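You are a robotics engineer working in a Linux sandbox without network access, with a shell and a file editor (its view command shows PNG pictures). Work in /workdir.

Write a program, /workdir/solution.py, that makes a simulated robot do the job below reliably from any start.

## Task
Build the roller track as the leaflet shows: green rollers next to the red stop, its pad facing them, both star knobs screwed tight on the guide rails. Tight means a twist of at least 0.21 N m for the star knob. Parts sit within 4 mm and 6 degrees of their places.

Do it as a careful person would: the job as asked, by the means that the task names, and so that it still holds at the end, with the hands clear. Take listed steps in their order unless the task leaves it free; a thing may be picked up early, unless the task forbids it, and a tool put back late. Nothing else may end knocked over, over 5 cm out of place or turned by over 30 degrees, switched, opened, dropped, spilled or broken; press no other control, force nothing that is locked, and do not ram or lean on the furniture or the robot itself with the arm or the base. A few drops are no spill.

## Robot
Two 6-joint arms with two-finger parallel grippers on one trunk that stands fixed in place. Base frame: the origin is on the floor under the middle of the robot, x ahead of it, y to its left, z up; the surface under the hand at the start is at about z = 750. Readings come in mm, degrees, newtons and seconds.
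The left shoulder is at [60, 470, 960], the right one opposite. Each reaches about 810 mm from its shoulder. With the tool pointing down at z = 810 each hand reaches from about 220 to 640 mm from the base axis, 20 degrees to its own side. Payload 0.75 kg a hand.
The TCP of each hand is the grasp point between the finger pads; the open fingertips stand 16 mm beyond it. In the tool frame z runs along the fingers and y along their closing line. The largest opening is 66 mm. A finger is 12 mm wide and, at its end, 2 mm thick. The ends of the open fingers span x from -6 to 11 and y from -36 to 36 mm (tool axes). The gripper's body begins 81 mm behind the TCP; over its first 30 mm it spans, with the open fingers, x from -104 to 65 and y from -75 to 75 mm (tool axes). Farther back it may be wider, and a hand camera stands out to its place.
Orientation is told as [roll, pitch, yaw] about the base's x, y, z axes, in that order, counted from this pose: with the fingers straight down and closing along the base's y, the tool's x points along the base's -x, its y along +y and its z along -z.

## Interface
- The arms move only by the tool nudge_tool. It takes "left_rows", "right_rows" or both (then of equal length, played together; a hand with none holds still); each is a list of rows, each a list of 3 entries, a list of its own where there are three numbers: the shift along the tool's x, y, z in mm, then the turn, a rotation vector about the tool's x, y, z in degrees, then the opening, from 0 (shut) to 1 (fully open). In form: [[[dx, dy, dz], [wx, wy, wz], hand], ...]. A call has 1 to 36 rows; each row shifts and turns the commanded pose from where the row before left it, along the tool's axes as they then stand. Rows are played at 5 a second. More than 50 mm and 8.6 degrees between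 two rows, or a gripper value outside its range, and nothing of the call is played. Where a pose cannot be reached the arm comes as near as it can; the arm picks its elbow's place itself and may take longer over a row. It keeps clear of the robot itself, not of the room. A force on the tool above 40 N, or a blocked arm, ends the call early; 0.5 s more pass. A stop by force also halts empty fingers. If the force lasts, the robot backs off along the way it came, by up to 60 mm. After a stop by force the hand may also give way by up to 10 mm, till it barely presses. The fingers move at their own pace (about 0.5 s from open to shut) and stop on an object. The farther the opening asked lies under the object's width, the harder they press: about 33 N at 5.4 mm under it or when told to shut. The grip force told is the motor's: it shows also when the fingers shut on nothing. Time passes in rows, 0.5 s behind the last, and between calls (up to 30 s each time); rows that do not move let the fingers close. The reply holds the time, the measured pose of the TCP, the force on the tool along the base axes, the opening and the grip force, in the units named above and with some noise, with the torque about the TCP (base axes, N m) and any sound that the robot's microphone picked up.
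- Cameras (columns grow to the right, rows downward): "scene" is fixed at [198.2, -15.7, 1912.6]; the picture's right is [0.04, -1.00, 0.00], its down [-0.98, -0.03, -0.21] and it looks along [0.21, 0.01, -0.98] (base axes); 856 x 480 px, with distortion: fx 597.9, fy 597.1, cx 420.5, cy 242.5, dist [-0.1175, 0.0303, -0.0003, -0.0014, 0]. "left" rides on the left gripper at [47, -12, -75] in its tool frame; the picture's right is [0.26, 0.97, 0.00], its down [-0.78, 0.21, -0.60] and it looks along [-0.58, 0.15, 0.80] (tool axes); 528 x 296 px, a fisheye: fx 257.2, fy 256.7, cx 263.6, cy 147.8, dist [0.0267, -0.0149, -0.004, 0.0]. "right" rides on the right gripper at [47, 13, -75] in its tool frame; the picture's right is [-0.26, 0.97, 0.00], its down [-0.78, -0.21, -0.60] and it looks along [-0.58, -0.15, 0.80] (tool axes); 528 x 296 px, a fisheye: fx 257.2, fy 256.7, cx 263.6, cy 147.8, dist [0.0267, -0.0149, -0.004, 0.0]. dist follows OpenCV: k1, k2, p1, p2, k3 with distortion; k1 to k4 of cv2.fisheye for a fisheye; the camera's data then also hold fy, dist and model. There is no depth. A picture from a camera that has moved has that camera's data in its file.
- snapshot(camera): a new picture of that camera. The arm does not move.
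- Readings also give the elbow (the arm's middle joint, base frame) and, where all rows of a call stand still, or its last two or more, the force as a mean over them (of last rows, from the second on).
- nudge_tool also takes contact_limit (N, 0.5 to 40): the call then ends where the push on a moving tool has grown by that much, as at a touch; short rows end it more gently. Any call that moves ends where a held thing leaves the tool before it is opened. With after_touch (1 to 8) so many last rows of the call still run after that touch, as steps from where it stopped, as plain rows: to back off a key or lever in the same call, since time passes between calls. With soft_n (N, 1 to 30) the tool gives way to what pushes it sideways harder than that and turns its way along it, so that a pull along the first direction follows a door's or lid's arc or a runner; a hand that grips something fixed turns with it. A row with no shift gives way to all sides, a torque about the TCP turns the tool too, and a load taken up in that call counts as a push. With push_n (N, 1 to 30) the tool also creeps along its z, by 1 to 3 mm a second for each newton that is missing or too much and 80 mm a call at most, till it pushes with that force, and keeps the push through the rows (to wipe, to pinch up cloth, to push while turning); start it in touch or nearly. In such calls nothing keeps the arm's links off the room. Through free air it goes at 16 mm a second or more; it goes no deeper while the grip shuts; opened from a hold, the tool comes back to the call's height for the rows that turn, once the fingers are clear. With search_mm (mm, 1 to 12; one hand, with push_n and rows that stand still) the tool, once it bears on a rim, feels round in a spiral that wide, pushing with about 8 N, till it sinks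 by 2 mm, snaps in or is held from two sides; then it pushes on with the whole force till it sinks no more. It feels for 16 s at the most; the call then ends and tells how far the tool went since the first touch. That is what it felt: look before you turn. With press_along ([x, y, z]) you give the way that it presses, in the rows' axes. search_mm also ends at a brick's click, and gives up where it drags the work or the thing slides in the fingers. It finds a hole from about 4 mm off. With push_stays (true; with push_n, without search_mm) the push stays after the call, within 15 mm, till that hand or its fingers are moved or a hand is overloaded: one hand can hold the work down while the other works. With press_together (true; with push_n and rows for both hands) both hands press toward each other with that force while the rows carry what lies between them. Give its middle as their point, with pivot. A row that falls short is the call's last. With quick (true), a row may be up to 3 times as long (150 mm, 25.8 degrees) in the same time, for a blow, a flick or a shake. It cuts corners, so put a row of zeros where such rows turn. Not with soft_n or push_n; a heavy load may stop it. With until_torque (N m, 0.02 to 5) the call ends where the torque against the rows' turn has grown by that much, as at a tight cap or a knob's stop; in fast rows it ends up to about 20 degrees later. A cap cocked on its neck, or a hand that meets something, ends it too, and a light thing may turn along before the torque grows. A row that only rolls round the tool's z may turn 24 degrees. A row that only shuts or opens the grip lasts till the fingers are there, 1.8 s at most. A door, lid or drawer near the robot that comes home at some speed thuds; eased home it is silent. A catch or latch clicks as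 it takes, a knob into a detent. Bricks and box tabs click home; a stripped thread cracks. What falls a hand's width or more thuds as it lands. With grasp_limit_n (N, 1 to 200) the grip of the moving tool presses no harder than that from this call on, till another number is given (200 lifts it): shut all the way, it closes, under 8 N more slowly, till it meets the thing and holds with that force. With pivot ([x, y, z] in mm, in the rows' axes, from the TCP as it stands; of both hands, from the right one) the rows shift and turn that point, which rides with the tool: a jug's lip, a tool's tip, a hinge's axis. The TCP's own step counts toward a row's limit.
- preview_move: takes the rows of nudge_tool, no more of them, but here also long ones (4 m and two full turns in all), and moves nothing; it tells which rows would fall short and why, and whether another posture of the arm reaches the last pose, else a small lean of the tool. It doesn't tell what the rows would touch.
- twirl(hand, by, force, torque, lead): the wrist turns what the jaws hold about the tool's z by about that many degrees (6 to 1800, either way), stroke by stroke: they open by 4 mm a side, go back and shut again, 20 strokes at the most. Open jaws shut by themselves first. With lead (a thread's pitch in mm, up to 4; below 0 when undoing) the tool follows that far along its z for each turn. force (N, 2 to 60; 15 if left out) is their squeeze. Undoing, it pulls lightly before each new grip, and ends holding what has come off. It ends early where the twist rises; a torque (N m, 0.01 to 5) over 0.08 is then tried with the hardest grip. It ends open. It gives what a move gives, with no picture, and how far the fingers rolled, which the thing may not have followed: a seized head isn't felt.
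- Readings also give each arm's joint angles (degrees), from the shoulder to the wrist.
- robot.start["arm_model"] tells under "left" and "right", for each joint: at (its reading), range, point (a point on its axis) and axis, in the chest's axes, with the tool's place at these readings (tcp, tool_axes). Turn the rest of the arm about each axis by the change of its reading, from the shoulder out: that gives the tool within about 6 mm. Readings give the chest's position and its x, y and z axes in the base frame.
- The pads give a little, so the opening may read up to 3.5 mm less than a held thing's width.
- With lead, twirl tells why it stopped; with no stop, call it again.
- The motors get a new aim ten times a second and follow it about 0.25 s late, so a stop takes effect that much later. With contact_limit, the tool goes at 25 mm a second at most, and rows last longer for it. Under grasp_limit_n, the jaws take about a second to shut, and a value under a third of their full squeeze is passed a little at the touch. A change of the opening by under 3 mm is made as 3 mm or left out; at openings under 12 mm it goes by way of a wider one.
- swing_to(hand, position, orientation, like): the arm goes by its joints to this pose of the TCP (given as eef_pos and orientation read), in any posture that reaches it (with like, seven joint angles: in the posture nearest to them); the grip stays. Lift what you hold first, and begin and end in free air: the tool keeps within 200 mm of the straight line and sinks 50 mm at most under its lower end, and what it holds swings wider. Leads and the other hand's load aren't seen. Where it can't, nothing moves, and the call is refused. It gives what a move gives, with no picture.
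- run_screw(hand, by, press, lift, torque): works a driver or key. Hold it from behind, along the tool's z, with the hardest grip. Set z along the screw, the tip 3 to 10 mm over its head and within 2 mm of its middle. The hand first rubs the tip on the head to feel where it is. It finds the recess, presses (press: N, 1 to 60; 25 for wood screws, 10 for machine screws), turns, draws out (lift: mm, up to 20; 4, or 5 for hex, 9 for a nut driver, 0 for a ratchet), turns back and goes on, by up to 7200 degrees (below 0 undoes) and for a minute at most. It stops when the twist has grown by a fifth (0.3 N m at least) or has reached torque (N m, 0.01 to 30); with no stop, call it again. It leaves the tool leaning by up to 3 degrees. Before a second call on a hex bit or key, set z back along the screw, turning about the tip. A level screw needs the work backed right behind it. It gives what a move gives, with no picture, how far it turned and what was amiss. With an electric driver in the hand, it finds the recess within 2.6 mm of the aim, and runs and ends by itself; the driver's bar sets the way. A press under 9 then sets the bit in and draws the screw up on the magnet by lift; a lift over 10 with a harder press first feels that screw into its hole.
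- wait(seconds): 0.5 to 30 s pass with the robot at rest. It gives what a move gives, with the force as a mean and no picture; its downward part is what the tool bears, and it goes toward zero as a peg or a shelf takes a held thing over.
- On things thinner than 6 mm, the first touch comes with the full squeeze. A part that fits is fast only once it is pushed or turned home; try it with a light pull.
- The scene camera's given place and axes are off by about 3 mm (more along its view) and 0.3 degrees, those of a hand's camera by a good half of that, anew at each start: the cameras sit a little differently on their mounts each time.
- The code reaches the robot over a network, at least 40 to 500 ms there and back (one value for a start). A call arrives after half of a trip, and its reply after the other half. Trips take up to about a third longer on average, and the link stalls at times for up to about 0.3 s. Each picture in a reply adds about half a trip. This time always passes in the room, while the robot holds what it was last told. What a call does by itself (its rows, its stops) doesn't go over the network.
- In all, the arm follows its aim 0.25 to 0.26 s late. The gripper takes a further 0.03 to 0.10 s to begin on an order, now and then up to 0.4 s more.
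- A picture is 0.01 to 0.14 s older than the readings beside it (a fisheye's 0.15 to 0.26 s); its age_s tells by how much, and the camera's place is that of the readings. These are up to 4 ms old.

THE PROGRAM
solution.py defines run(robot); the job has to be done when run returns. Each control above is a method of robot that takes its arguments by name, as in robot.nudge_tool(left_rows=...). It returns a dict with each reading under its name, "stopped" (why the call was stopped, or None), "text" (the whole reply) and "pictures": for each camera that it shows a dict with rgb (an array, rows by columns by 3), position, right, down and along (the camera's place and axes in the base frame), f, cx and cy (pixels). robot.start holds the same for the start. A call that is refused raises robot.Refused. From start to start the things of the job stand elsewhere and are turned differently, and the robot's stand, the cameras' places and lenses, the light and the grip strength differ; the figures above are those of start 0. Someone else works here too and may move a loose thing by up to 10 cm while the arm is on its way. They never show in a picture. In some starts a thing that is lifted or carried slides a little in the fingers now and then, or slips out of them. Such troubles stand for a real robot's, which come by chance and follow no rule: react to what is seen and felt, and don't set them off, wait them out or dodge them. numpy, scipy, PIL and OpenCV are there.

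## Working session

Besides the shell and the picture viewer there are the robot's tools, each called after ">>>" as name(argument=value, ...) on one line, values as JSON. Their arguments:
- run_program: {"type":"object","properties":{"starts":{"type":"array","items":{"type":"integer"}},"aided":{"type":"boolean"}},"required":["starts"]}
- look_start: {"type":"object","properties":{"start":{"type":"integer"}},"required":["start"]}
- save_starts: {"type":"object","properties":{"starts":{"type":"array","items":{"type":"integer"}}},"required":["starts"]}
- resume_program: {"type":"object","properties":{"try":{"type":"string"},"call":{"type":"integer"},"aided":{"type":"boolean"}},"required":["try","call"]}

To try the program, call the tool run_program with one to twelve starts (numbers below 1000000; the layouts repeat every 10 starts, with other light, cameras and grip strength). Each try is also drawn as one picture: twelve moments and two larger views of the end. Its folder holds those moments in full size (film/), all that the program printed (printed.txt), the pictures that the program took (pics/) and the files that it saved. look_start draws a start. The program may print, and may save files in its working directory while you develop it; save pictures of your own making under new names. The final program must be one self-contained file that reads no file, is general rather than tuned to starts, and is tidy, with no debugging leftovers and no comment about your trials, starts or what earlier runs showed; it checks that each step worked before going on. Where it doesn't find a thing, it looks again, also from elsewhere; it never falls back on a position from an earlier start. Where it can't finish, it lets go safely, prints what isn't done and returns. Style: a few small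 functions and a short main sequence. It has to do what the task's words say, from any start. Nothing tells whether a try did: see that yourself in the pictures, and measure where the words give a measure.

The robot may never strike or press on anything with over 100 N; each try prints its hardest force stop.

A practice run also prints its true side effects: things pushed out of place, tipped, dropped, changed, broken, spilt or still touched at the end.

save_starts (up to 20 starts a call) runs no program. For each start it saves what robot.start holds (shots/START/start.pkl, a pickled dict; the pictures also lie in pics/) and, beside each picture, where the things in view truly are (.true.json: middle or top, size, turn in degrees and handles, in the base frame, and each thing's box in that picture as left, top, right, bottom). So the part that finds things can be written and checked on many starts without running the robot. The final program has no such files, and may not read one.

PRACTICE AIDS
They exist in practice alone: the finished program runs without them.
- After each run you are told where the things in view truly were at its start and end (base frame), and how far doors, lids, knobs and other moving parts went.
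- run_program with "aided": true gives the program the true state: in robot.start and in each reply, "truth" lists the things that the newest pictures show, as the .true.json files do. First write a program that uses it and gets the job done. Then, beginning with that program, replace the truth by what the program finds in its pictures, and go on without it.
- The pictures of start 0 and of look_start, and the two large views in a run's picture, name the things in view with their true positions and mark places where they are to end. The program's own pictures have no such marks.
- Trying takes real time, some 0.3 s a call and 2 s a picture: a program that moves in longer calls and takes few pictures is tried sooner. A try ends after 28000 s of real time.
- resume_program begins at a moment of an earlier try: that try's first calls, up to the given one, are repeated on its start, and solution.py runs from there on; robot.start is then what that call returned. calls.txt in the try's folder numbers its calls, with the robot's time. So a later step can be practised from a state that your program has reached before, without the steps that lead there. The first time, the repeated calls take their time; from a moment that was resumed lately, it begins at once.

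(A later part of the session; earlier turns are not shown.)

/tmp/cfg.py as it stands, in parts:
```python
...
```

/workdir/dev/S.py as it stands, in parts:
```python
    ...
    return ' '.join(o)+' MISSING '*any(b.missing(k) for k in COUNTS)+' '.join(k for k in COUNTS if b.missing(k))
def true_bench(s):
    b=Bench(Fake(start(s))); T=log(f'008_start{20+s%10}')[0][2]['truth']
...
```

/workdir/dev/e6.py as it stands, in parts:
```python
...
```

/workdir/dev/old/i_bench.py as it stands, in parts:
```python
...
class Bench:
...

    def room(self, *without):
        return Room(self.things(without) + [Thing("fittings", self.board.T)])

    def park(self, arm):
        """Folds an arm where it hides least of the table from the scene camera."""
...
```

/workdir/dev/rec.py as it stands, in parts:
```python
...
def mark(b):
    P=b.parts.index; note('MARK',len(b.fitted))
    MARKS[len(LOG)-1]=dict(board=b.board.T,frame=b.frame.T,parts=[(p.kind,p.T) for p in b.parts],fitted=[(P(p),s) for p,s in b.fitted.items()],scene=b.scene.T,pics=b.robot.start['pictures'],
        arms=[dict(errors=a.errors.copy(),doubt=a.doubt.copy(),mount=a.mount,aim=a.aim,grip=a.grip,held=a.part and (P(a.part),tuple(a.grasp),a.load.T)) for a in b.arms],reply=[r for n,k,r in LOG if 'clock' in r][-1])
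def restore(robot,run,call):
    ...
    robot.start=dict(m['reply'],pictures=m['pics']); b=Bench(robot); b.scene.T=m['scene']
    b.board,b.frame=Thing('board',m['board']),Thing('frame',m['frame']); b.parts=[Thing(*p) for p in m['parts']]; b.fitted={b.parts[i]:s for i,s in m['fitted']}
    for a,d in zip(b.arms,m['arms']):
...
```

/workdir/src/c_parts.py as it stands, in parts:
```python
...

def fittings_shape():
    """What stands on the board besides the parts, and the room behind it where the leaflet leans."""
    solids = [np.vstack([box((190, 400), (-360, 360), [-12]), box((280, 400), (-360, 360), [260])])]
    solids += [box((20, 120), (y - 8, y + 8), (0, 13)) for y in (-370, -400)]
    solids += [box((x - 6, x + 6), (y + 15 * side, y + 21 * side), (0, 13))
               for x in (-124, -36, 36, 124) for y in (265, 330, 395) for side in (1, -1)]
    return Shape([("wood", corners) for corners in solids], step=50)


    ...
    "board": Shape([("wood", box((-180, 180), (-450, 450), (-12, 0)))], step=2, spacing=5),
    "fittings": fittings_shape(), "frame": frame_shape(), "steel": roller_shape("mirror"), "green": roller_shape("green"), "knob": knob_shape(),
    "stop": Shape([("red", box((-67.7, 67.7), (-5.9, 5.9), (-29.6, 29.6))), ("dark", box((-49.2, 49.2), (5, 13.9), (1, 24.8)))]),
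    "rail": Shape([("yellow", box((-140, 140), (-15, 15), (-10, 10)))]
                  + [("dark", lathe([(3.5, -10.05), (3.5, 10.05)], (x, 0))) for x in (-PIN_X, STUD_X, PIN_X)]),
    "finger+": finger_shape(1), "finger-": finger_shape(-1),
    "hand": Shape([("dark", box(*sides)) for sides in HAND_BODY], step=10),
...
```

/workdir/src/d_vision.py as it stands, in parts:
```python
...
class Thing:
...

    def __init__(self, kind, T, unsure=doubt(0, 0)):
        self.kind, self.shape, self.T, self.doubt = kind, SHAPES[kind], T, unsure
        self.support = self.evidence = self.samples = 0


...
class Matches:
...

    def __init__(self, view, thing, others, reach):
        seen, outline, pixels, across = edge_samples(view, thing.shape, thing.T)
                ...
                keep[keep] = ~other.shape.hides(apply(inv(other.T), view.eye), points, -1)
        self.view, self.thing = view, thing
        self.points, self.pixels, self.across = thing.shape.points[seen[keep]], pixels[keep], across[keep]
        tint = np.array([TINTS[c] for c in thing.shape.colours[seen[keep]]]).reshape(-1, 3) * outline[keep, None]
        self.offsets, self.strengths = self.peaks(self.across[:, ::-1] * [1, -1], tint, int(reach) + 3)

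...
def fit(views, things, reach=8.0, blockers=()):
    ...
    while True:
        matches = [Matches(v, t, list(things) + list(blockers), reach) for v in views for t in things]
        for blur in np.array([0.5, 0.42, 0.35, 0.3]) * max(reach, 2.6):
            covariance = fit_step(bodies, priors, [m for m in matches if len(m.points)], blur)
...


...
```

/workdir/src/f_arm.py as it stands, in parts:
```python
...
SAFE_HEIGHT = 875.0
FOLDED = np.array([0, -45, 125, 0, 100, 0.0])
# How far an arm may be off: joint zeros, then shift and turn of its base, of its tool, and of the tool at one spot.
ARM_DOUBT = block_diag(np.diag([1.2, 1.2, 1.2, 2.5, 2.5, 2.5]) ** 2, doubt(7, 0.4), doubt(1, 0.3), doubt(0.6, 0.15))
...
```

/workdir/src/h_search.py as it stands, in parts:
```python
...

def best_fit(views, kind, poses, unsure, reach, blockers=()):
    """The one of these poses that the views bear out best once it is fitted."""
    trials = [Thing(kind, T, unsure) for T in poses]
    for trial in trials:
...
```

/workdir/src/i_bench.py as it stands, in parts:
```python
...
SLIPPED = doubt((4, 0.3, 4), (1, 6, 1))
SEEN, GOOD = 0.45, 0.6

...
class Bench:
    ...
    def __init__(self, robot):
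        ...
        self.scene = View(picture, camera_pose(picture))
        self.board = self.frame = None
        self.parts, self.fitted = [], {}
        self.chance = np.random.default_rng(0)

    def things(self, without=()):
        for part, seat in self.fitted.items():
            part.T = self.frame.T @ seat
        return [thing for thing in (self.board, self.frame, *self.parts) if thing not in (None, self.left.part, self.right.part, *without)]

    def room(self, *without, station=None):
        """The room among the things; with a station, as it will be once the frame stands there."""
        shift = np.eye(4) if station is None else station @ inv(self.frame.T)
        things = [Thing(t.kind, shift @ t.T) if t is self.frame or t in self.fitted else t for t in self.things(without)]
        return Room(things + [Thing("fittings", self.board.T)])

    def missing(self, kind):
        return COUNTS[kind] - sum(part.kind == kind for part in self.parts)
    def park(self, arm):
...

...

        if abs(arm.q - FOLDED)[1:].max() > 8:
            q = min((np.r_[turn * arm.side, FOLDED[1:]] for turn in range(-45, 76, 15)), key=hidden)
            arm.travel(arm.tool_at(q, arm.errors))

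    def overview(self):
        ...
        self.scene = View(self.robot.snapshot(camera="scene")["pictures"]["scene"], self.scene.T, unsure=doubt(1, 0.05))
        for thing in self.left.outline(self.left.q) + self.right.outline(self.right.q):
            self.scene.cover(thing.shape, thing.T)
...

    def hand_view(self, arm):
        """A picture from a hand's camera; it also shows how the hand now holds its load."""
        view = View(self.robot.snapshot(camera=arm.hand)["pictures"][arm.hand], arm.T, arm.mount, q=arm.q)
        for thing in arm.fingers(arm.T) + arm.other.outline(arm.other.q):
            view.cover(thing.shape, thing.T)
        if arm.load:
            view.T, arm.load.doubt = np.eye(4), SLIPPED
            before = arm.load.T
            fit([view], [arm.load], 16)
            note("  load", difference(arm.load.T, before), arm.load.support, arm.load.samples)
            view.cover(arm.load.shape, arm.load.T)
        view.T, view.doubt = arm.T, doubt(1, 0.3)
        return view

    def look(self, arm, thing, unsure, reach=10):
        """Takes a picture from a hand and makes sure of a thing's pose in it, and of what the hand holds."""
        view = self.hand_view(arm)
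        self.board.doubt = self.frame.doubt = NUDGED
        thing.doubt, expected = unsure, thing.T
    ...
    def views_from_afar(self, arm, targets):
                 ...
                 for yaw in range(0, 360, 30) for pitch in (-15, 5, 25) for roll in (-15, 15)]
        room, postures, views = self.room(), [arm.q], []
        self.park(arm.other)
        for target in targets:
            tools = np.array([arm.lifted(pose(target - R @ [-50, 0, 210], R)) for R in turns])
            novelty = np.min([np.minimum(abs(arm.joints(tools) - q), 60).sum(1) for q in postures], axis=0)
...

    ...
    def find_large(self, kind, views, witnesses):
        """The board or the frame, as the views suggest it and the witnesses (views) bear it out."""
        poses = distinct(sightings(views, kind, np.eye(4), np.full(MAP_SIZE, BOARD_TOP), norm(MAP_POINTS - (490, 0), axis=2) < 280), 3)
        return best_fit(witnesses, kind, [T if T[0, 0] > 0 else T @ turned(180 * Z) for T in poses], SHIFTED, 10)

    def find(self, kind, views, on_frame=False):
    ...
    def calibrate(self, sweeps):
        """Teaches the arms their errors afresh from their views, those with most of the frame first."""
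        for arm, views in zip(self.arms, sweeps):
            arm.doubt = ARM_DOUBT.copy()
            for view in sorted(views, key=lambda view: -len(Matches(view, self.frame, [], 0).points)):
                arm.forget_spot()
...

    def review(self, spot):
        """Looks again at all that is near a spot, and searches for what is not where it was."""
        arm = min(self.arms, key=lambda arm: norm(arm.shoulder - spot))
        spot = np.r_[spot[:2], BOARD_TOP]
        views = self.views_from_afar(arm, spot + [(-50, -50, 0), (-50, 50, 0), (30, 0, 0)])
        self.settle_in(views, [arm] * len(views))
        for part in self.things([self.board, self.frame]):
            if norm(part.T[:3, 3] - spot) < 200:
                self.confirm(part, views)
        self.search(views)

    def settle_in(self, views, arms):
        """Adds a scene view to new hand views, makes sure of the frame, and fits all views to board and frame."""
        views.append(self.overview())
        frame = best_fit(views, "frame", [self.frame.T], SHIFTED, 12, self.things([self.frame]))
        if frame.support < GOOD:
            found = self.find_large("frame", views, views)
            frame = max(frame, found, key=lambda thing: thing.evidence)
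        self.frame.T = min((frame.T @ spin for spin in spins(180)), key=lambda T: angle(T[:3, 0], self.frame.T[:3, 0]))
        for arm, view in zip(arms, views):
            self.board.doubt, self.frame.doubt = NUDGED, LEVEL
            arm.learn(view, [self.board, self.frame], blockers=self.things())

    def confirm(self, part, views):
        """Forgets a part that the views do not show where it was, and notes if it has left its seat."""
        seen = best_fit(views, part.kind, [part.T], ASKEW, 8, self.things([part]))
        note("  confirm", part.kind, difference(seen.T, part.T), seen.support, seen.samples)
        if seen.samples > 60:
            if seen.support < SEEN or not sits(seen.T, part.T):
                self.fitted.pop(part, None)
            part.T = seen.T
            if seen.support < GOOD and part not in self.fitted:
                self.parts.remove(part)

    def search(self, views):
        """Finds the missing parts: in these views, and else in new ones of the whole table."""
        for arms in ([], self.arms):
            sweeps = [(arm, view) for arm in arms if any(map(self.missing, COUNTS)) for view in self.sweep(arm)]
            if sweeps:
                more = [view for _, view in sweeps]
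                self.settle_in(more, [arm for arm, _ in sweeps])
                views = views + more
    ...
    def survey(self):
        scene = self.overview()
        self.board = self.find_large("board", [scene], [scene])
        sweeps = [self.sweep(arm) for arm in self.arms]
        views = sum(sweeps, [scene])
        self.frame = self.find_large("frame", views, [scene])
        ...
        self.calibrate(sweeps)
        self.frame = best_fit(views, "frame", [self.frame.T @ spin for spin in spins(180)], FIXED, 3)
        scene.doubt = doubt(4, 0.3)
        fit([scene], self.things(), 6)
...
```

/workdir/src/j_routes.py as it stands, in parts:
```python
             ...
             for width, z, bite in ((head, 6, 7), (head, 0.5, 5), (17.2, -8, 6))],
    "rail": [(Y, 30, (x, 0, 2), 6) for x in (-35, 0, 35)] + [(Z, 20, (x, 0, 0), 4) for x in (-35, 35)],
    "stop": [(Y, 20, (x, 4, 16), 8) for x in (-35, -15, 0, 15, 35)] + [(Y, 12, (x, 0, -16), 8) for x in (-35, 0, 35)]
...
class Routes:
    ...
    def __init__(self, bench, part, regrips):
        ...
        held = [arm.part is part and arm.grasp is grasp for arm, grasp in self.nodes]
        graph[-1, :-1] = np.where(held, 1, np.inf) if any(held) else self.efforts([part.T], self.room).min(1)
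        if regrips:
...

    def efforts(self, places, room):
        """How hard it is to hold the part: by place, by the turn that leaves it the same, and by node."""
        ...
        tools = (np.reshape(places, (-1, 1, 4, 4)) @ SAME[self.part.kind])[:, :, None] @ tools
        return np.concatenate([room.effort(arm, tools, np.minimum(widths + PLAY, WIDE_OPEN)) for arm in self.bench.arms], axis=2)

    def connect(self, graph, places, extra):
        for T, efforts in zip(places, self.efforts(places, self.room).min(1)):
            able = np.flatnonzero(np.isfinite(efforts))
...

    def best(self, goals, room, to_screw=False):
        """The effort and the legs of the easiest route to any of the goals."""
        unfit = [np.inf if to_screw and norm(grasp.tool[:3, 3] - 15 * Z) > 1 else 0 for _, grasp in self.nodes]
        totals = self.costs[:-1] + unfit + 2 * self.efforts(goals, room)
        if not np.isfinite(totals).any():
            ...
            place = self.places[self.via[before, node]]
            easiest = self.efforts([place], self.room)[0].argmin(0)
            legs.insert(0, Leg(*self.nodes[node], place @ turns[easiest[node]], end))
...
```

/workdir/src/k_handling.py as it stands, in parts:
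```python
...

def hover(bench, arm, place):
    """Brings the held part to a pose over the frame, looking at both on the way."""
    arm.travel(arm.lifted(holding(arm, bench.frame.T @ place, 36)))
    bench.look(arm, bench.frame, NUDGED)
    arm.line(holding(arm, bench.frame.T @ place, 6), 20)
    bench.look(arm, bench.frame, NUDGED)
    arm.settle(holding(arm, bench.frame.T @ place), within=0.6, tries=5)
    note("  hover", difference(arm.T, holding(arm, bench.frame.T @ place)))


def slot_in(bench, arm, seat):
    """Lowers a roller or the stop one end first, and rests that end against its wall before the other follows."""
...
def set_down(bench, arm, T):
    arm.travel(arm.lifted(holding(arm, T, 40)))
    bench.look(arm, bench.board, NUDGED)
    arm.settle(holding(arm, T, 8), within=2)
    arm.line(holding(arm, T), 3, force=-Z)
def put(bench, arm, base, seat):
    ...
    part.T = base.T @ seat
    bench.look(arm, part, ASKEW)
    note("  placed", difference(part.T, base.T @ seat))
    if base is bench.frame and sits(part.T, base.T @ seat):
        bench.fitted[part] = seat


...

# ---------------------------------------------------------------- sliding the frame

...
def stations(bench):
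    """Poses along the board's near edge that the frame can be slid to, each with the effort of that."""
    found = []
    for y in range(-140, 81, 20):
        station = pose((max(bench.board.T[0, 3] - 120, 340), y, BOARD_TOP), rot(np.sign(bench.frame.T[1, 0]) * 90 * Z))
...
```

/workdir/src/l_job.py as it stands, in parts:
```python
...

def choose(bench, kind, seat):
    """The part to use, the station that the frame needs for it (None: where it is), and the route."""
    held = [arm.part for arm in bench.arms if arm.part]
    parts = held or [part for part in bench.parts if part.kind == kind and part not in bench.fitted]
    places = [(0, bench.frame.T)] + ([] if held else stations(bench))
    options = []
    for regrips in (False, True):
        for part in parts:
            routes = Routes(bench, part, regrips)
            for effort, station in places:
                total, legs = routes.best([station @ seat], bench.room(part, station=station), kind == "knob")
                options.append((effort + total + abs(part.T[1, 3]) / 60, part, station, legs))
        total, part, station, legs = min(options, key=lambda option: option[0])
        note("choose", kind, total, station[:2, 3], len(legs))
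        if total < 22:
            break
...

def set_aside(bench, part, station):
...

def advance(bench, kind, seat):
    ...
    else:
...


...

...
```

View /workdir/v/a.png

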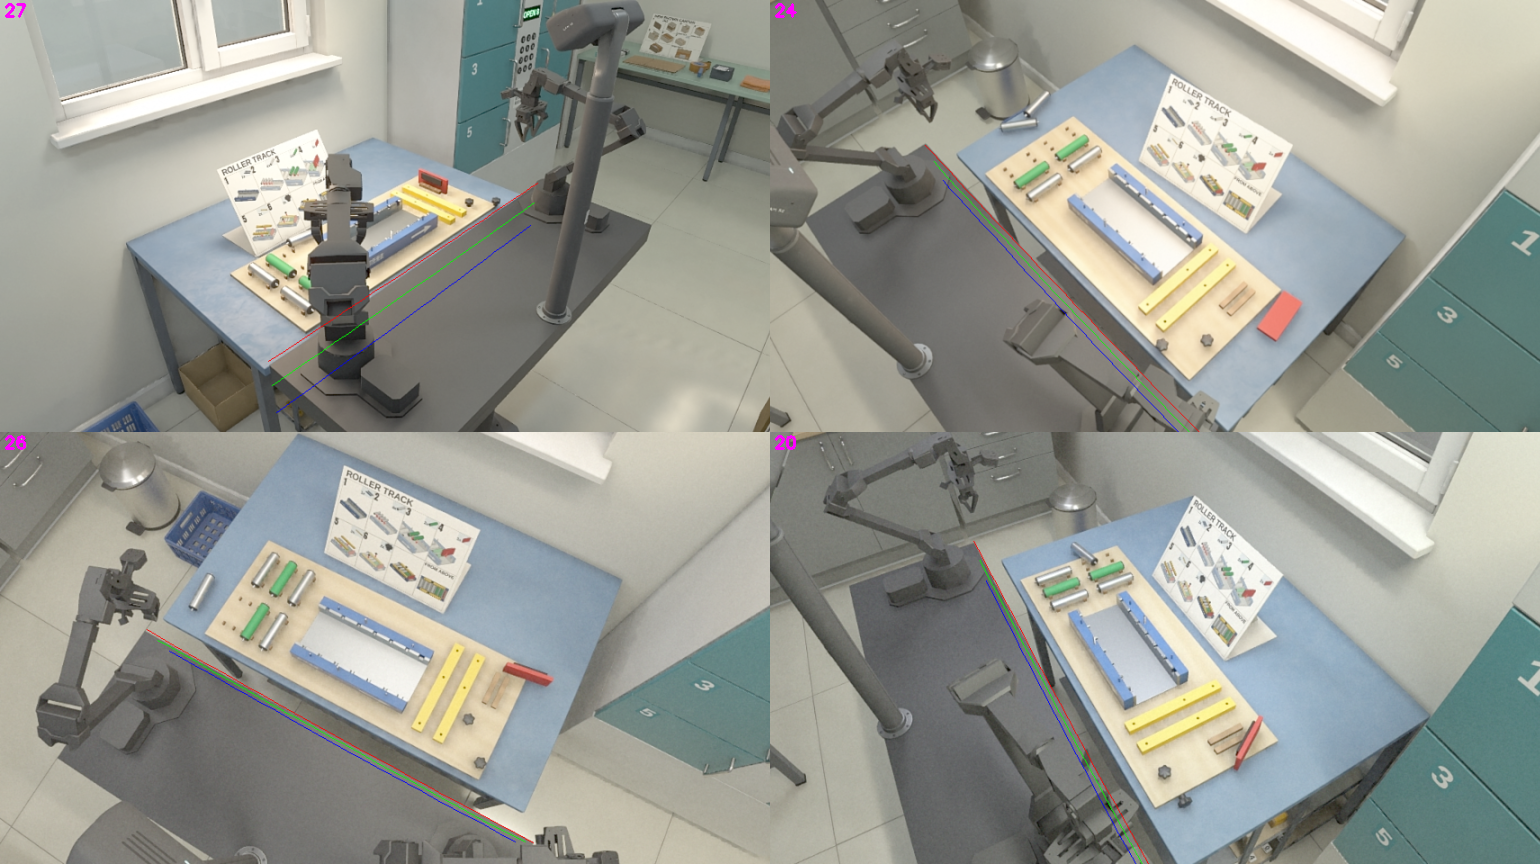

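```bash
cd /workdir/dev && cp -r ../src /tmp/src_v1 && python3 - <<'E'
from ed import *
# ---- shapes
fn('fittings_shape','''
def fittings_shape():
    """The pegs and strips on the board."""
    solids = [box((20, 120), (y - 8, y + 8), (0, 13)) for y in (-370, -400)]
    solids += [box((x - 6, x + 6), (y + 15 * side, y + 21 * side), (0, 13))
               for x in (-124, -36, 36, 124) for y in (265, 330, 395) for side in (1, -1)]
    return Shape([("wood", corners) for corners in solids], step=50)
''')
sub('''    "fittings": fittings_shape(), "frame": frame_shape(), "steel": roller_shape("mirror"), "green": roller_shape("green"), "knob": knob_shape(),
''','''    "fittings": fittings_shape(), "frame": frame_shape(), "knob": knob_shape(),
    "steel": roller_shape("mirror"), "green": roller_shape("green"),
''')
sub('''    "finger+": finger_shape(1)''','''    "leaflet": Shape([("wood", np.vstack([box((190, 400), (-360, 360), [-12]), box((280, 400), (-360, 360), [260])]))], step=50),
    "trunk": Shape([("dark", box((0, 186), (-610, 610), (750, 835)))]
                   + [("dark", lathe([(75, 835), (75, 985)], (60, y), 8)) for y in (470, -470)], step=50),
    "finger+": finger_shape(1)''')
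# ---- vision
sub('''    def __init__(self, kind, T, unsure=doubt(0, 0)):
        self.kind, self.shape, self.T, self.doubt = kind, SHAPES[kind], T, unsure
        self.support = self.evidence = self.samples = 0
''','''    def __init__(self, kind, T, unsure=doubt(0, 0), riders=()):
        self.kind, self.shape, self.T, self.doubt, self.riders = kind, SHAPES[kind], T, unsure, riders
        self.support = self.evidence = self.samples = 0

    def pieces(self):
        """The thing and those that ride on it, each brought to its seat."""
        for rider in self.riders:
            rider.T = self.T @ self.riders[rider]
        return [self, *self.riders]
''')
sub('''    def __init__(self, view, thing, others, reach):''','''    def __init__(self, view, thing, others, reach, carrier=None):''')
sub('''        self.view, self.thing = view, thing
        self.points, self.pixels, self.across = thing.shape.points[seen[keep]], pixels[keep], across[keep]
''','''        self.view, self.thing, self.pixels, self.across = view, carrier or thing, pixels[keep], across[keep]
        self.points = apply(inv(self.thing.T) @ thing.T, thing.shape.points[seen[keep]])
''')
sub('''        matches = [Matches(v, t, list(things) + list(blockers), reach) for v in views for t in things]
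''','''        carriers = {piece: thing for thing in things for piece in thing.pieces()}
        others = [*carriers, *(thing for thing in blockers if thing not in carriers)]
        matches = [Matches(view, piece, others, reach, carriers[piece]) for view in views for piece in carriers]
''')
sub('''def best_fit(views, kind, poses, unsure, reach, blockers=()):''','''def best_fit(views, kind, poses, unsure, reach, blockers=(), riders=()):''')
sub('''[Thing(kind, T, unsure) for T in poses]''','''[Thing(kind, T, unsure, riders) for T in poses]''')
# ---- arm
sub('''FOLDED = np.array([0, -45, 125, 0, 100, 0.0])
''','''FOLDED, FOLDED_WITH_LOAD = np.array([(0, -45, 125, 0, 100, 0), (0, -15, 105, 0, 90, 0)], float)
''')
# ---- bench
sub('''        self.board = self.frame = None
''','''        self.board = self.frame = self.home = None
''')
fn('things','''
    def things(self, without=()):
        """All that is on the table."""
        things = dict.fromkeys([self.board, *(self.frame.pieces() if self.frame else ()), *self.parts])
        return [thing for thing in things if thing not in (*self.held(), *without)]

    def held(self):
        return [arm.part for arm in self.arms if arm.part]

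    def loose(self):
        return self.things([self.board, *self.frame.pieces()])
''')
fn('room','''
    def room(self, *without):
        return Room(self.things(without) + [Thing("fittings", self.board.T), Thing("leaflet", self.home), Thing("trunk", np.eye(4))])
''')
sub('''        if abs(arm.q - FOLDED)[1:].max() > 8:
            q = min((np.r_[turn * arm.side, FOLDED[1:]] for turn in range(-45, 76, 15)), key=hidden)
            arm.travel(arm.tool_at(q, arm.errors))
''','''        postures = [FOLDED_WITH_LOAD] if arm.part else [np.r_[turn * arm.side, FOLDED[1:]] for turn in range(-45, 76, 15)]
        if abs(arm.q - postures[0])[1:].max() > 8:
            arm.travel(arm.tool_at(min(postures, key=hidden), arm.errors))
''')
sub('''        for thing in self.left.outline(self.left.q) + self.right.outline(self.right.q):''','''        for thing in self.left.outline(self.left.q) + self.right.outline(self.right.q):''')
fn('hand_view','''
    def hand_view(self, arm):
        """A picture from a hand's camera; it also shows how the hand now holds its load."""
        view = View(self.robot.snapshot(camera=arm.hand)["pictures"][arm.hand], arm.T, arm.mount, q=arm.q)
        for thing in arm.fingers(arm.T) + arm.other.outline(arm.other.q):
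            view.cover(thing.shape, thing.T)
        if arm.load:
            view.T = np.eye(4)
            for slips in ([np.eye(4)], SLIPS):
                load = best_fit([view], arm.load.kind, slips @ arm.load.T, SLIPPED, 16)
                note("  load", difference(load.T, arm.load.T), load.support, load.samples)
                if load.support > GOOD:
                    break
            arm.load = load if load.support > SEEN else arm.load
            view.cover(arm.load.shape, arm.load.T)
        view.T, view.doubt = arm.T, doubt(1, 0.3)
        return view
''')
sub('''SEEN, GOOD = 0.45, 0.6''','''SLIPS = [pose((x, 0, z), rot(tilt * Y)) for x, z in ((0, 0), (0, 7), (12, 0), (-12, 0)) for tilt in (-24, -12, 0, 12, 24)]
GONE, SEEN, GOOD = 0.3, 0.45, 0.6  # levels of support''')
fn('look','''
    def glance(self, arm, thing, unsure, reach=10):
        """Tells whether a new picture from a hand shows a thing, and if so takes over the poses that it shows."""
        view = self.hand_view(arm)
        things = {t: t.T for t in (self.board, self.frame, thing)}
        self.board.doubt, self.frame.doubt, thing.doubt = NUDGED, NUDGED, unsure
        known = arm.errors, arm.doubt
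        before = arm.T
        arm.learn(view, list(things), reach, self.things())
        note("  look", thing.kind, difference(thing.T, things[thing]), thing.support, thing.samples, "arm", difference(arm.T, before)[:3])
        shot(self, arm, view, thing)
        if thing.support < SEEN:
            arm.errors, arm.doubt = known
        for t in things:
            t.T = t.T if min(t.support, thing.support) >= SEEN else things[t]
        return thing.support >= SEEN

    def look(self, arm, thing, unsure, reach=10):
        if not self.glance(arm, thing, unsure, reach):
            raise Lost(thing)

    def vantage(self, arm, T):
        """The pose near T from which a hand's camera sees most of the frame, past its fingers and its load."""
        view = View(self.robot.start["pictures"][arm.hand], np.eye(4), arm.mount)
        for thing in arm.fingers() + [arm.load]:
            view.cover(thing.shape, thing.T)

        def worth(T):
            view.T = T
            slopes = Matches(view, self.frame, self.things(), 0).pull(1)[1][:, :2]
            return np.linalg.eigvalsh(slopes.T @ slopes)[0] / (3 + min(strain(arm.joints(T)), 9))

        return max((arm.lifted(moved(T, 45 * spin[:3, 0])) for spin in spins(45)), key=worth)
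''')
sub('''        room, postures, views = self.room(), [arm.q], []
        self.park(arm.other)
        for target in targets:
''','''        room, postures, views = self.room(), [arm.q], []
        for target in [] if arm.part else targets:
            self.park(arm.other)
''')
sub('''        poses = distinct(sightings(views, kind, np.eye(4), np.full(MAP_SIZE, BOARD_TOP), norm(MAP_POINTS - (490, 0), axis=2) < 280), 3)
        return best_fit(witnesses, kind, [T if T[0, 0] > 0 else T @ turned(180 * Z) for T in poses], SHIFTED, 10)
''','''        poses = distinct(sightings(views, kind, np.eye(4), np.full(MAP_SIZE, BOARD_TOP), norm(MAP_POINTS - (490, 0), axis=2) < 280), 3)
        return best_fit(witnesses, kind, [T if T[0, 0] > 0 else T @ turned(180 * Z) for T in poses], SHIFTED, 10)
''')
fn('review','''
    def review(self, spot):
        """Looks again at all that is near a spot, and searches for what is not where it was."""
        arm = min(self.arms, key=lambda arm: (bool(arm.part), norm(arm.shoulder - spot)))
        spot = np.r_[spot[:2], BOARD_TOP]
        views = self.views_from_afar(arm, spot + [(-50, -50, 0), (-50, 50, 0), (30, 0, 0)])
        self.settle_in(views, [arm] * len(views))
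        for part in self.things([self.board, self.frame]):
            if norm(part.T[:3, 3] - spot) < 200:
                self.confirm(part, views)
        self.search(views)
''')
fn('settle_in','''
    def settle_in(self, views, arms):
        """Adds a scene view to new hand views, makes sure of board and frame, and fits the views to them."""
        views.append(self.overview())
        shift = np.eye(4)
        for thing in (self.board, self.frame):
            others = self.things([thing])
            seen = best_fit(views, thing.kind, [shift @ thing.T], SHIFTED, 12, others, thing.riders)
            if seen.support < GOOD:
                found = self.find_large(thing.kind, views, views).T
                poses = [seen.T] + [T for T in found @ spins(180) if T[:3, 0] @ thing.T[:3, 0] > 0]
                poses += [moved(shift @ thing.T, 25 * spin[:3, 0]) for spin in spins(60)]
                seen = best_fit(views, thing.kind, poses, SHIFTED, 20, others, thing.riders)
            note("  again", thing.kind, difference(seen.T, thing.T), seen.support)
            if seen.support < SEEN:
                raise Lost(thing)
            shift, thing.T = seen.T @ inv(thing.T), seen.T
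        for arm, view in zip(arms, views):
            self.board.doubt, self.frame.doubt = NUDGED, LEVEL
            arm.learn(view, [self.board, self.frame], blockers=self.things())
''')
fn('confirm','''
    def confirm(self, part, views):
        """Notes if a part has left its seat, and forgets a loose one that the views do not show where it was."""
        seen = best_fit(views, part.kind, [part.T], ASKEW, 8, self.things([part]))
        note("  confirm", part.kind, difference(seen.T, part.T), seen.support, seen.samples)
        if seen.samples > 60:
            if seen.support < GONE or seen.support > GOOD and not sits(seen.T, part.T):
                self.fitted.pop(part, None)
            if seen.support > GOOD:
                part.T = seen.T
            elif part not in self.fitted:
                self.forget(part)

    def forget(self, part):
        self.parts.remove(part)
        self.fitted.pop(part, None)
        self.lost.append(part)
''')
sub('''        self.parts, self.fitted = [], {}
''','''        self.parts, self.lost, self.fitted = [], [], {}
''')
sub('''        self.board = self.find_large("board", [scene], [scene])
''','''        self.board = self.find_large("board", [scene], [scene])
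        self.home = self.board.T
''')
sub('''for spin in spins(180)], FIXED, 3)
''','''for spin in spins(180)], FIXED, 3, riders=self.fitted)
        self.home = self.board.T
''')
sub('''        found = []
        for T in [T for T in distinct(hits, 40)''','''        found = [best_fit(views, kind, [part.T], LOOSE, 10, self.things()) for part in self.lost[-2:] if part.kind == kind]
        found = [part for k, part in enumerate(found) if part.support > GOOD and self.vacant(kind, part.T, found[:k])]
        for T in [T for T in distinct(hits, 40)''')
sub('''        for arm, views in zip(self.arms, sweeps):
            arm.doubt = ARM_DOUBT.copy()
''','''        for arm, views in zip(self.arms, sweeps):
''')
sub("Teaches the arms their errors afresh from","Teaches the arms their errors from")
# ---- routes
sub('(Y, 30, (x, 0, 2), 6) for x in (-35, 0, 35)]','(Y, 30, (x, 0, 2), 6) for x in (-30, -15)]')
# ---- handling
fn('hover','''
def hover(bench, arm, place):
    """Brings the held part to a pose over the frame, looking at both on the way."""
    arm.travel(bench.vantage(arm, holding(arm, bench.frame.T @ place, 30)))
    bench.look(arm, bench.frame, NUDGED)
    arm.line(arm.lifted(holding(arm, bench.frame.T @ place, 6)), 20)
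    arm.line(holding(arm, bench.frame.T @ place, 6), 20)
    bench.glance(arm, bench.frame, LEVEL, 4)
    arm.settle(holding(arm, bench.frame.T @ place), within=0.6, tries=5)
    note("  hover", difference(arm.T, holding(arm, bench.frame.T @ place)))
''')
sub('''    bench.look(arm, bench.board, NUDGED)
''','''    bench.glance(arm, bench.board, NUDGED)
''')
sub('''    bench.look(arm, part, ASKEW)
    note("  placed", difference(part.T, base.T @ seat))
    if base is bench.frame and sits(part.T, base.T @ seat):
        bench.fitted[part] = seat
''','''    seen = bench.glance(arm, part, ASKEW)
    note("  placed", difference(part.T, base.T @ seat))
    if base is bench.frame and sits(part.T, base.T @ seat):
        bench.fitted[part] = seat
    if not seen:
        raise Snag("the part is not plainly in its place")
''')
s=open('/workdir/src/k_handling.py').read()
s=s[:s.index('# ---------------------------------------------------------------- sliding')]+'''# ---------------------------------------------------------------- sliding the board

WALL = 35.8


def screwing(bench, frame):
    """How hard it is to screw the knobs onto a frame that stands at this pose."""
    tools = frame @ [[pose((STUD_X, y, 100), DOWN) @ spin for spin in spins(90)] for y in (RAIL_Y, -RAIL_Y)]
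    knobs = [part for part in bench.loose() if part.kind == "knob"]
    return np.min([strain(arm.joints(tools)).min(1) + REGRIP * all(knob.T[1, 3] * arm.side < 0 for knob in knobs)
                   for arm in bench.arms], axis=0).sum()


def on_board(part):
    return apply(part.T, part.shape.corners)[:, 2].min() > BOARD_TOP - 5


def in_the_way(bench, station):
    """The parts on the table that the board would run into on its way to a station."""
    corners = box((-184, 184), (-454, 454), (-20, 100))
    swept = Shape([("wood", np.vstack([apply(T, corners) for T in (bench.board.T, station)]))], step=999)
    return [part for part in bench.loose() if not on_board(part) and swept.distance(apply(part.T, part.shape.points)).min() < 0]


def frame_holds(bench, station):
    """The effort of sliding the board to a station, and the grasps of the two hands on the frame's near wall."""
    near = -np.sign(bench.frame.T[0, 1])
    holds = [Grasp(pose((x, near * RAIL_Y, 44), rot(tilt * Y) @ DOWN) @ spin @ pose((-2.5, 0, -10)), WALL, 2 - abs(x) / 60)
             for x in (-124, -72, 84, 133) for tilt in (-30, -15, 0, 15, 30) for spin in spins(180)]
    room = bench.room(*[part for part in bench.fitted if part.kind in ("steel", "green")])
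    tools = bench.frame.T @ [hold.tool for hold in holds]
    left, right = (room.effort(arm, tools, WALL + PLAY) + strain(arm.joints(station @ inv(bench.board.T) @ tools))
                   + [hold.effort for hold in holds] for arm in bench.arms)
    efforts = left[:, None] + right + clashes(holds, holds)
    return efforts.min(), [holds[k] for k in np.unravel_index(efforts.argmin(), efforts.shape)]


def handy_station(bench):
    """Where to slide the board so that both studs can be reached from straight above."""
    def effort(station):
        return (screwing(bench, station @ inv(bench.board.T) @ bench.frame.T) + frame_holds(bench, station)[0] / 4
                + 4 * len(in_the_way(bench, station)) + norm(station - bench.home) / 100)

    x = max(bench.home[0, 3] - 105, 382)
    return min((pose((x, y, BOARD_TOP), bench.home[:3, :3]) for y in range(-200, 201, 20)), key=effort)


def slide_board(bench, station):
    """Takes the frame's near wall in both hands, and slides frame and board over the table."""
    effort, holds = frame_holds(bench, station)
    if not np.isfinite(effort) or norm(station - bench.board.T) < 10:
        raise Snag("the work cannot be brought into reach")
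    note("slide", bench.board.T[:2, 3], station[:2, 3], [h.tool[0, 3] for h in holds])
    cargo = {part: inv(bench.board.T) @ part.T for part in bench.loose() if on_board(part)}
    under = inv(bench.frame.T) @ bench.board.T
    bench.park(bench.right)
    for arm, hold in zip(bench.arms, holds):
        approach(bench, arm, bench.frame, hold, NUDGED)
        close(arm, hold)
    drag(bench, station @ inv(under))
    bench.board.T = bench.frame.T @ under
    for arm in bench.arms:
        let_go(arm)
    for arm in bench.arms:
        arm.line(arm.lifted(arm.T), 20)
        bench.glance(arm, bench.frame, NUDGED, 14)
        bench.park(arm)
    for part, T in cargo.items():
        part.T = bench.board.T @ T


def drag(bench, goal):
    """Moves the frame, held in both hands, to a pose, and takes the strain off the arms there."""
    grips, wound = [inv(bench.frame.T) @ arm.T for arm in bench.arms], np.zeros((2, 6))
    for _ in range(3):
        shares = np.linspace(0, 1, int(duration(bench.frame.T, goal, 8, 2)) + 4)[1:]
        path = np.array([moved(between(bench.frame.T, goal, share), Z) for share in shares])
        bench.left.play(*[arm.rows(arm.joints(path @ grip)) + arm.still(2) for arm, grip in zip(bench.arms, grips)])
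        for arm, total in zip(bench.arms, wound):
            total += arm.aim - arm.q - arm.lead
            arm.aim = arm.q + arm.lead
        (a, b), (c, d) = [arm.T[:3, 3] for arm in bench.arms], [grip[:3, 3] for grip in grips]
        R = rot((heading(a - b) - heading(c - d)) * Z)
        bench.frame.T = pose([*((a + b - R @ (c + d)) / 2)[:2], bench.frame.T[2, 3]], R)
        note("  slid", difference(bench.frame.T, goal), a, b)
        if norm(difference(bench.frame.T, goal)) < 5:
            break
    for arm, total in zip(bench.arms, wound):
        arm.aim = arm.aim + total
    bench.left.play(*[arm.rows([arm.q] * 2) for arm in bench.arms])


'''
open('/workdir/src/k_handling.py','w').write(s)
fn('choose','''
def choose(bench, kind, seat):
    """The part to use for a seat, and its route there."""
    options = [(np.inf, None, [])]
    for regrips in (False, True):
        for part in bench.held() or bench.loose():
            if part.kind == kind:
                effort, legs = Routes(bench, part, regrips).best([bench.frame.T @ seat], kind == "knob")
                options.append((effort + abs(part.T[1, 3]) / 60, part, legs))
        effort, part, legs = min(options, key=lambda option: option[0])
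        note("choose", kind, effort, len(legs))
        if effort < 22:
            break
    return part, legs
''')
fn('set_aside','''
def set_aside(bench, part):
    """Lays a part on a free spot of the board."""
    for regrips in (False, True):
        routes = Routes(bench, part, regrips)
        legs = routes.best(free_spots(bench, part, routes.room))[1]
        if legs:
            return carry(bench, part, legs, bench.board)
    raise Snag("there is no place to lay a part aside")
''')
fn('advance','''
def advance(bench, kind, seat):
    """Makes the next move toward filling a seat; where it is out of reach, toward drawing the board near."""
    if kind not in ("rail", "knob") or np.isfinite(screwing(bench, bench.frame.T)):
        part, legs = choose(bench, kind, seat)
        if legs:
            return carry(bench, part, legs, bench.frame)
    if bench.missing(kind):
        raise Snag("a part is not to be found")
    station = handy_station(bench)
    for part in bench.held() + in_the_way(bench, station):
        return set_aside(bench, part)
    slide_board(bench, station)
''')
sub('''    def best(self, goals, room, to_screw=False):''','''    def best(self, goals, to_screw=False):''')
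sub('2 * self.efforts(goals, room)','2 * self.efforts(goals)')
sub('def efforts(self, places, room):','def efforts(self, places):')
sub('np.concatenate([room.effort(arm, tools, np.minimum','np.concatenate([self.room.effort(arm, tools, np.minimum')
sub('self.efforts([part.T], self.room)','self.efforts([part.T])'); sub('self.efforts(places, self.room)','self.efforts(places)'); sub('self.efforts([place], self.room)','self.efforts([place])')
sub('''        bench.parts.remove(part)
        bench.fitted.pop(part, None)
    bench.review''','''        bench.forget(part)
    bench.review''')
E
sed -i "s/def true_bench(s):/def true_bench(s):\n    b=_tb(s); b.home=b.board.T; b.frame.riders=b.fitted; return b\ndef _tb(s):/" S.py
sed -i "s/MARKS\[len(LOG)-1\]=dict(board=b.board.T,/MARKS[len(LOG)-1]=dict(home=b.home,board=b.board.T,/; s/b.fitted={b.parts\[i\]:s for i,s in m\['fitted'\]}/b.frame.riders=b.fitted={b.parts[i]:s for i,s in m['fitted']}; b.home=m['home']/" rec.py
cat > p2.py <<'E'
from S import *
import S
def carry(b,part,legs,base):
    O.append(f'{part.kind}: '+show(legs)); part.T=legs[-1].end
    if base is b.frame: b.fitted[part]=inv(base.T)@legs[-1].end
def slide_board(b,st):
    e,h=frame_holds(b,st); O.append(f'SLIDE {b.board.T[:2,3]}->{st[:2,3]} e{e:.1f} {[round(x.tool[0,3]) for x in h]}'); W=st@inv(b.board.T)
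    if not np.isfinite(e) or norm(st-b.board.T)<10: raise KeyError
    for t in [p for p in b.loose() if on_board(p)]+[b.board,b.frame]: t.T=W@t.T
S.carry=carry; S.slide_board=slide_board
for s in map(int,sys.argv[1:]):
    b=true_bench(s-20); O=[]; t0=time.time()
    try:
        for k,seat in steps(b): fill(b,k,seat)
    except KeyError: O.append('FAIL')
    print(s,'%.0fs'%(time.time()-t0),'\n    '.join(o for o in O if '>' in o or 'FAIL' in o))
E
./par p2.py
```

```text
20 10s SLIDE [445. -20.]->[ 382. -120.] e1.6 [-124, 128]
    knob: r[w33 x0 t45/45]@412,-435 > r[w30 x-0 t0/0]@282,-90
21 9s steel: l[w30 x-0 t0/10]@395,100 > r[w30 x5 t31/30]@498,-144
    steel: l[w30 x-3 t15/18]@395,100 > r[w30 x5 t31/30]@506,-93
    stop: r[w20 x-19 t30/30]@395,100 > l[w20 x4 t30/30]@545,158
    SLIDE [545. -20.]->[ 440. -140.] e2.8 [89, -122]
22 17s stop: r[w60 x3 t15/58]@400,0^ > l[w12 x-37 t42/68]@400,0^ > r[w20 x11 t68/30]@531,-86
    rail: r[w30 x-18 t15/15]@295,-150 > l[w30 x-20 t30/30]@508,88
    knob: r[w30 x2 t15/15]@295,15 > l[w33 x0 t0/0]@490,112
    knob: r[w30 x6 t30/82]@400,0^ > l[w33 x0 t69/0]@359,21
23 11s steel: l[w30 x-2 t15/15]@395,45 > r[w30 x4 t30/31]@532,-113
    steel: l[w30 x-5 t30/30]@395,0 > r[w30 x3 t15/18]@542,-62
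    steel: l[w30 x-0 t20/0]@425,225 > l[w30 x5 t30/36]@562,40
    stop: r[w20 x-4 t30/30]@410,-30 > l[w20 x4 t30/30]@591,187
    SLIDE [545.  30.]->[ 440. -140.] e3.9 [89, -124]
24 16s green: l[w30 x-2 t15/15]@295,40 > r[w30 x-2 t15/15]@476,-150
    green: l[w30 x-0 t0/0]@295,40 > r[w30 x-2 t15/15]@475,-98
    stop: r[w60 x-43 t15/66]@400,0^ > l[w20 x17 t29/15]@325,-5 > r[w20 x-17 t15/15]@477,-196
    SLIDE [445. -20.]->[ 382. -160.] e1.8 [-127, 128]
    knob: r[w30 x-5 t30/30]@472,-460 > r[w30 x-0 t0/0]@330,-151
25 2s SLIDE [445. -20.]->[ 382. -120.] e1.6 [-124, 128]
26 1s SLIDE [445.  30.]->[ 382. -120.] e1.7 [-124, 128]
27 6s SLIDE [445. -20.]->[ 382. -120.] e1.6 [-124, 128]
    knob: r[w33 x0 t30/30]@457,-420 > r[w30 x-0 t0/0]@282,-90
28 15s stop: r[w20 x15 t0/0]@325,-45 > l[w20 x17 t15/15]@495,220
    SLIDE [445.  30.]->[ 382. -160.] e2.9 [89, -124]
    knob: r[w33 x0 t30/30]@457,-490 > r[w33 x0 t45/45]@442,-355 > r[w30 x-0 t0/0]@343,-152
29 9s stop: r[w20 x-41 t45/30]@400,0^ > l[w20 x19 t45/30]@431,130
    knob: r[w33 x0 t30/30]@445,-350 > r[w30 x-0 t0/0]@320,-40
```

```bash
cd /workdir/dev && cat > k1.py <<'E'
def tk(tag,a,b,seat):
    r=LOG[-1][2]; c=(a.T@a.load.T)[:3,3]; t=min((t for t in r.get('truth',[]) if a.part.kind in t['name']),key=lambda t:norm(t['centre']-c)); f=[t['centre'] for t in r.get('truth',[]) if 'frame' in t['name']]
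    note(tag,r['clock'],difference(a.T@a.load.T,b.frame.T@seat),'F',r[a.hand+'_force'],r[a.hand+'_ft_torque'][2],r[a.hand+'_opening'],t['centre'],t['yaw'],t['tilt'],f,[l for l in r['text'].split('\n') if not l.startswith(('left','right','chest','clock'))])
def probe(b,a,seat):
    e=ENTRY[a.part.kind]; hover(b,a,moved(seat,(e+4)*Z)); S=b.frame.T@seat
    for off in ((0,0),(2,0),(-2,0),(0,2),(0,-2),(3.5,0),(0,3.5)):
        T=moved(S,(*off,0)); a.settle(holding(a,T,e+4),within=0.6); tk(f'at {off}',a,b,seat); a.line(holding(a,T,e-4),2,force=-2*Z); tk('   down',a,b,seat)
        if off!=(0,3.5): a.line(moved(a.T,8*Z),4)
    a.call('nudge_tool',**{a.hand+'_rows':a.still(2)},push_n=8,search_mm=5,press_along=(a.T[:3,:3].T@-Z).tolist()); tk('search',a,b,seat)
    a.aim=a.q+lag(a.q,0); a.play(a.still(2)); tk('after',a,b,seat)
def thread_on(b,a,seat):
    probe(b,a,seat); a.line(holding(a,b.frame.T@seat),3,force=-4*Z); tk('home',a,b,seat); return True
def screw_on(b,a,seat):
    probe(b,a,seat)
    for by in (360,1080,1800,1800):
        r=a.call('twirl',hand=a.hand,by=by,force=15,torque=0.3,lead=1.25); tk('twirl',a,b,seat)
        if r['stopped']: break
    raise KeyError
def run(robot):
    b=Bench(robot); b.survey(); NOTES.clear(); st=steps(b)
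    for kind,seat in (st[7],st[10]):
        for _ in range(3):
            try: part,legs=choose(b,kind,seat); carry(b,part,legs,b.frame); break
            except Snag as e: note('SNAG',e); recover(b,e)
E
./go 10 "" k1.py 2>/dev/null; cat > go <<'E'
#!/bin/bash
# go UPTO [run call | -] [extra files]
cd /workdir/dev; up=$1; if [ -n "$2" ] && [ "$2" != - ]; then fr="('$(basename $(ls -d ../runs/$2*))',$3)"; shift 3; else fr=None; shift; shift; fi
echo "UPTO=$up; FROM=$fr" > /tmp/cfg.py; ./mk /tmp/cfg.py e6.py "$@"
E
./go 10 - k1.py
```

```text
(no output)
```

>>> run_program(starts=[25,35,45], aided=true)

```text
start 25: the program ran to its end; ended at 356 s after 150 calls; force stops 0; side effects: track rail0 is still touched; picture: runs/014_start25/film.png
truly, at the start (base frame, mm): blue track frame middle [425.0, -20.0, 803.0], turned -90.0 degrees; steel roller middle [291.0, 149.0, 777.0], turned -1.0 degrees; steel roller middle [365.0, 374.0, 777.0], turned -90.0 degrees; steel roller middle [525.0, 244.0, 777.0], turned -90.0 degrees; steel roller middle [525.0, 374.0, 777.0], turned -90.0 degrees; green brake roller middle [365.0, 309.0, 777.0], turned -90.0 degrees; green brake roller middle [525.0, 309.0, 777.0], turned -90.0 degrees; red end stop middle [605.0, -397.0, 792.0], turned 66.0 degrees; yellow guide rail middle [445.0, -256.0, 772.0], turned -180.0 degrees; yellow guide rail middle [445.0, -322.0, 772.0], turned -180.0 degrees; star knob middle [318.0, -444.0, 775.0], turned 165.0 degrees; star knob middle [393.0, -383.0, 775.0], turned 24.0 degrees; roller track board middle [445.0, -20.0, 762.0], turned -90.0 degrees
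truly, at the end (base frame, mm): blue track frame middle [423.0, -21.0, 803.0], turned -89.0 degrees; steel roller middle [291.0, 149.0, 777.0], turned -1.0 degrees; steel roller middle [365.0, 374.0, 777.0], turned -90.0 degrees; steel roller middle [525.0, 244.0, 777.0], turned -90.0 degrees; steel roller middle [525.0, 374.0, 777.0], turned -90.0 degrees; green brake roller middle [365.0, 309.0, 777.0], turned -90.0 degrees; green brake roller middle [525.0, 309.0, 777.0], turned -90.0 degrees; red end stop middle [605.0, -397.0, 792.0], turned 66.0 degrees; yellow guide rail middle [343.0, -23.0, 822.0], turned -89.0 degrees; yellow guide rail middle [445.0, -322.0, 772.0], turned -180.0 degrees; star knob middle [318.0, -444.0, 775.0], turned 165.0 degrees; star knob middle [342.0, 27.0, 845.0], turned -1.0 degrees; roller track board middle [445.0, -20.0, 762.0], turned -90.0 degrees; leaflet middle [774.0, 27.0, 883.0], turned -96.0 degrees
truly, parts that move: middle left locker door turns from 0 (shut) to 100 (open) degrees: 0 at the start, 0 to 0 on the way, 0 at the end; bottom left locker door turns from 0 (shut) to 100 (open) degrees: 0 at the start, 0 to 0 on the way, 0 at the end

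start 35: the program ran to its end; ended at 343 s after 153 calls; force stops 0; side effects: none; picture: runs/014_start35/film.png
truly, at the start (base frame, mm): blue track frame middle [425.0, -20.0, 803.0], turned -90.0 degrees; steel roller middle [291.0, 149.0, 777.0], turned -1.0 degrees; steel roller middle [365.0, 374.0, 777.0], turned -90.0 degrees; steel roller middle [525.0, 244.0, 777.0], turned -90.0 degrees; steel roller middle [525.0, 374.0, 777.0], turned -90.0 degrees; green brake roller middle [365.0, 309.0, 777.0], turned -90.0 degrees; green brake roller middle [525.0, 309.0, 777.0], turned -90.0 degrees; red end stop middle [605.0, -397.0, 792.0], turned 66.0 degrees; yellow guide rail middle [445.0, -256.0, 772.0], turned -180.0 degrees; yellow guide rail middle [445.0, -322.0, 772.0], turned -180.0 degrees; star knob middle [318.0, -444.0, 775.0], turned 165.0 degrees; star knob middle [393.0, -383.0, 775.0], turned 24.0 degrees; roller track board middle [445.0, -20.0, 762.0], turned -90.0 degrees
truly, at the end (base frame, mm): blue track frame middle [424.0, -21.0, 803.0], turned -90.0 degrees; steel roller middle [291.0, 149.0, 777.0], turned -1.0 degrees; steel roller middle [365.0, 374.0, 777.0], turned -90.0 degrees; steel roller middle [525.0, 244.0, 777.0], turned -90.0 degrees; steel roller middle [525.0, 374.0, 777.0], turned -90.0 degrees; green brake roller middle [365.0, 309.0, 777.0], turned -90.0 degrees; green brake roller middle [525.0, 309.0, 777.0], turned -90.0 degrees; red end stop middle [605.0, -397.0, 792.0], turned 66.0 degrees; yellow guide rail middle [344.0, -21.0, 822.0], turned -89.0 degrees; yellow guide rail middle [445.0, -322.0, 772.0], turned -180.0 degrees; star knob middle [318.0, -444.0, 775.0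], turned 165.0 degrees; star knob middle [344.0, 9.0, 851.0], turned -105.0 degrees; roller track board middle [445.0, -20.0, 762.0], turned -90.0 degrees; leaflet middle [774.0, 27.0, 883.0], turned -96.0 degrees

start 45: the program ran to its end; ended at 295 s after 147 calls; force stops 0; side effects: track knob1 is still touched; picture: runs/014_start45/film.png
truly, at the start (base frame, mm): blue track frame middle [425.0, -20.0, 803.0], turned -90.0 degrees; steel roller middle [291.0, 149.0, 777.0], turned -1.0 degrees; steel roller middle [365.0, 374.0, 777.0], turned -90.0 degrees; steel roller middle [525.0, 244.0, 777.0], turned -90.0 degrees; steel roller middle [525.0, 374.0, 777.0], turned -90.0 degrees; green brake roller middle [365.0, 309.0, 777.0], turned -90.0 degrees; green brake roller middle [525.0, 309.0, 777.0], turned -90.0 degrees; red end stop middle [605.0, -397.0, 792.0], turned 66.0 degrees; yellow guide rail middle [445.0, -256.0, 772.0], turned -180.0 degrees; yellow guide rail middle [445.0, -322.0, 772.0], turned -180.0 degrees; star knob middle [318.0, -444.0, 775.0], turned 165.0 degrees; star knob middle [393.0, -383.0, 775.0], turned 24.0 degrees; roller track board middle [445.0, -20.0, 762.0], turned -90.0 degrees
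truly, at the end (base frame, mm): blue track frame middle [424.0, -21.0, 803.0], turned -89.0 degrees; steel roller middle [291.0, 149.0, 777.0], turned -1.0 degrees; steel roller middle [365.0, 374.0, 777.0], turned -90.0 degrees; steel roller middle [525.0, 244.0, 777.0], turned -90.0 degrees; steel roller middle [525.0, 374.0, 777.0], turned -90.0 degrees; green brake roller middle [365.0, 309.0, 777.0], turned -90.0 degrees; green brake roller middle [525.0, 309.0, 777.0], turned -90.0 degrees; red end stop middle [605.0, -397.0, 792.0], turned 67.0 degrees; yellow guide rail middle [344.0, -22.0, 822.0], turned -89.0 degrees; yellow guide rail middle [445.0, -322.0, 772.0], turned -180.0 degrees; star knob middle [318.0, -444.0, 775.0], turned 165.0 degrees; star knob middle [351.0, -2.0, 845.0], turned -30.0 degrees; roller track board middle [445.0, -20.0, 762.0], turned -90.0 degrees; leaflet middle [774.0, 27.0, 883.0], turned -96.0 degrees
truly, parts that move: middle left locker door turns from 0 (shut) to 100 (open) degrees: 0 at the start, 0 to 0 on the way, 0 at the end
```

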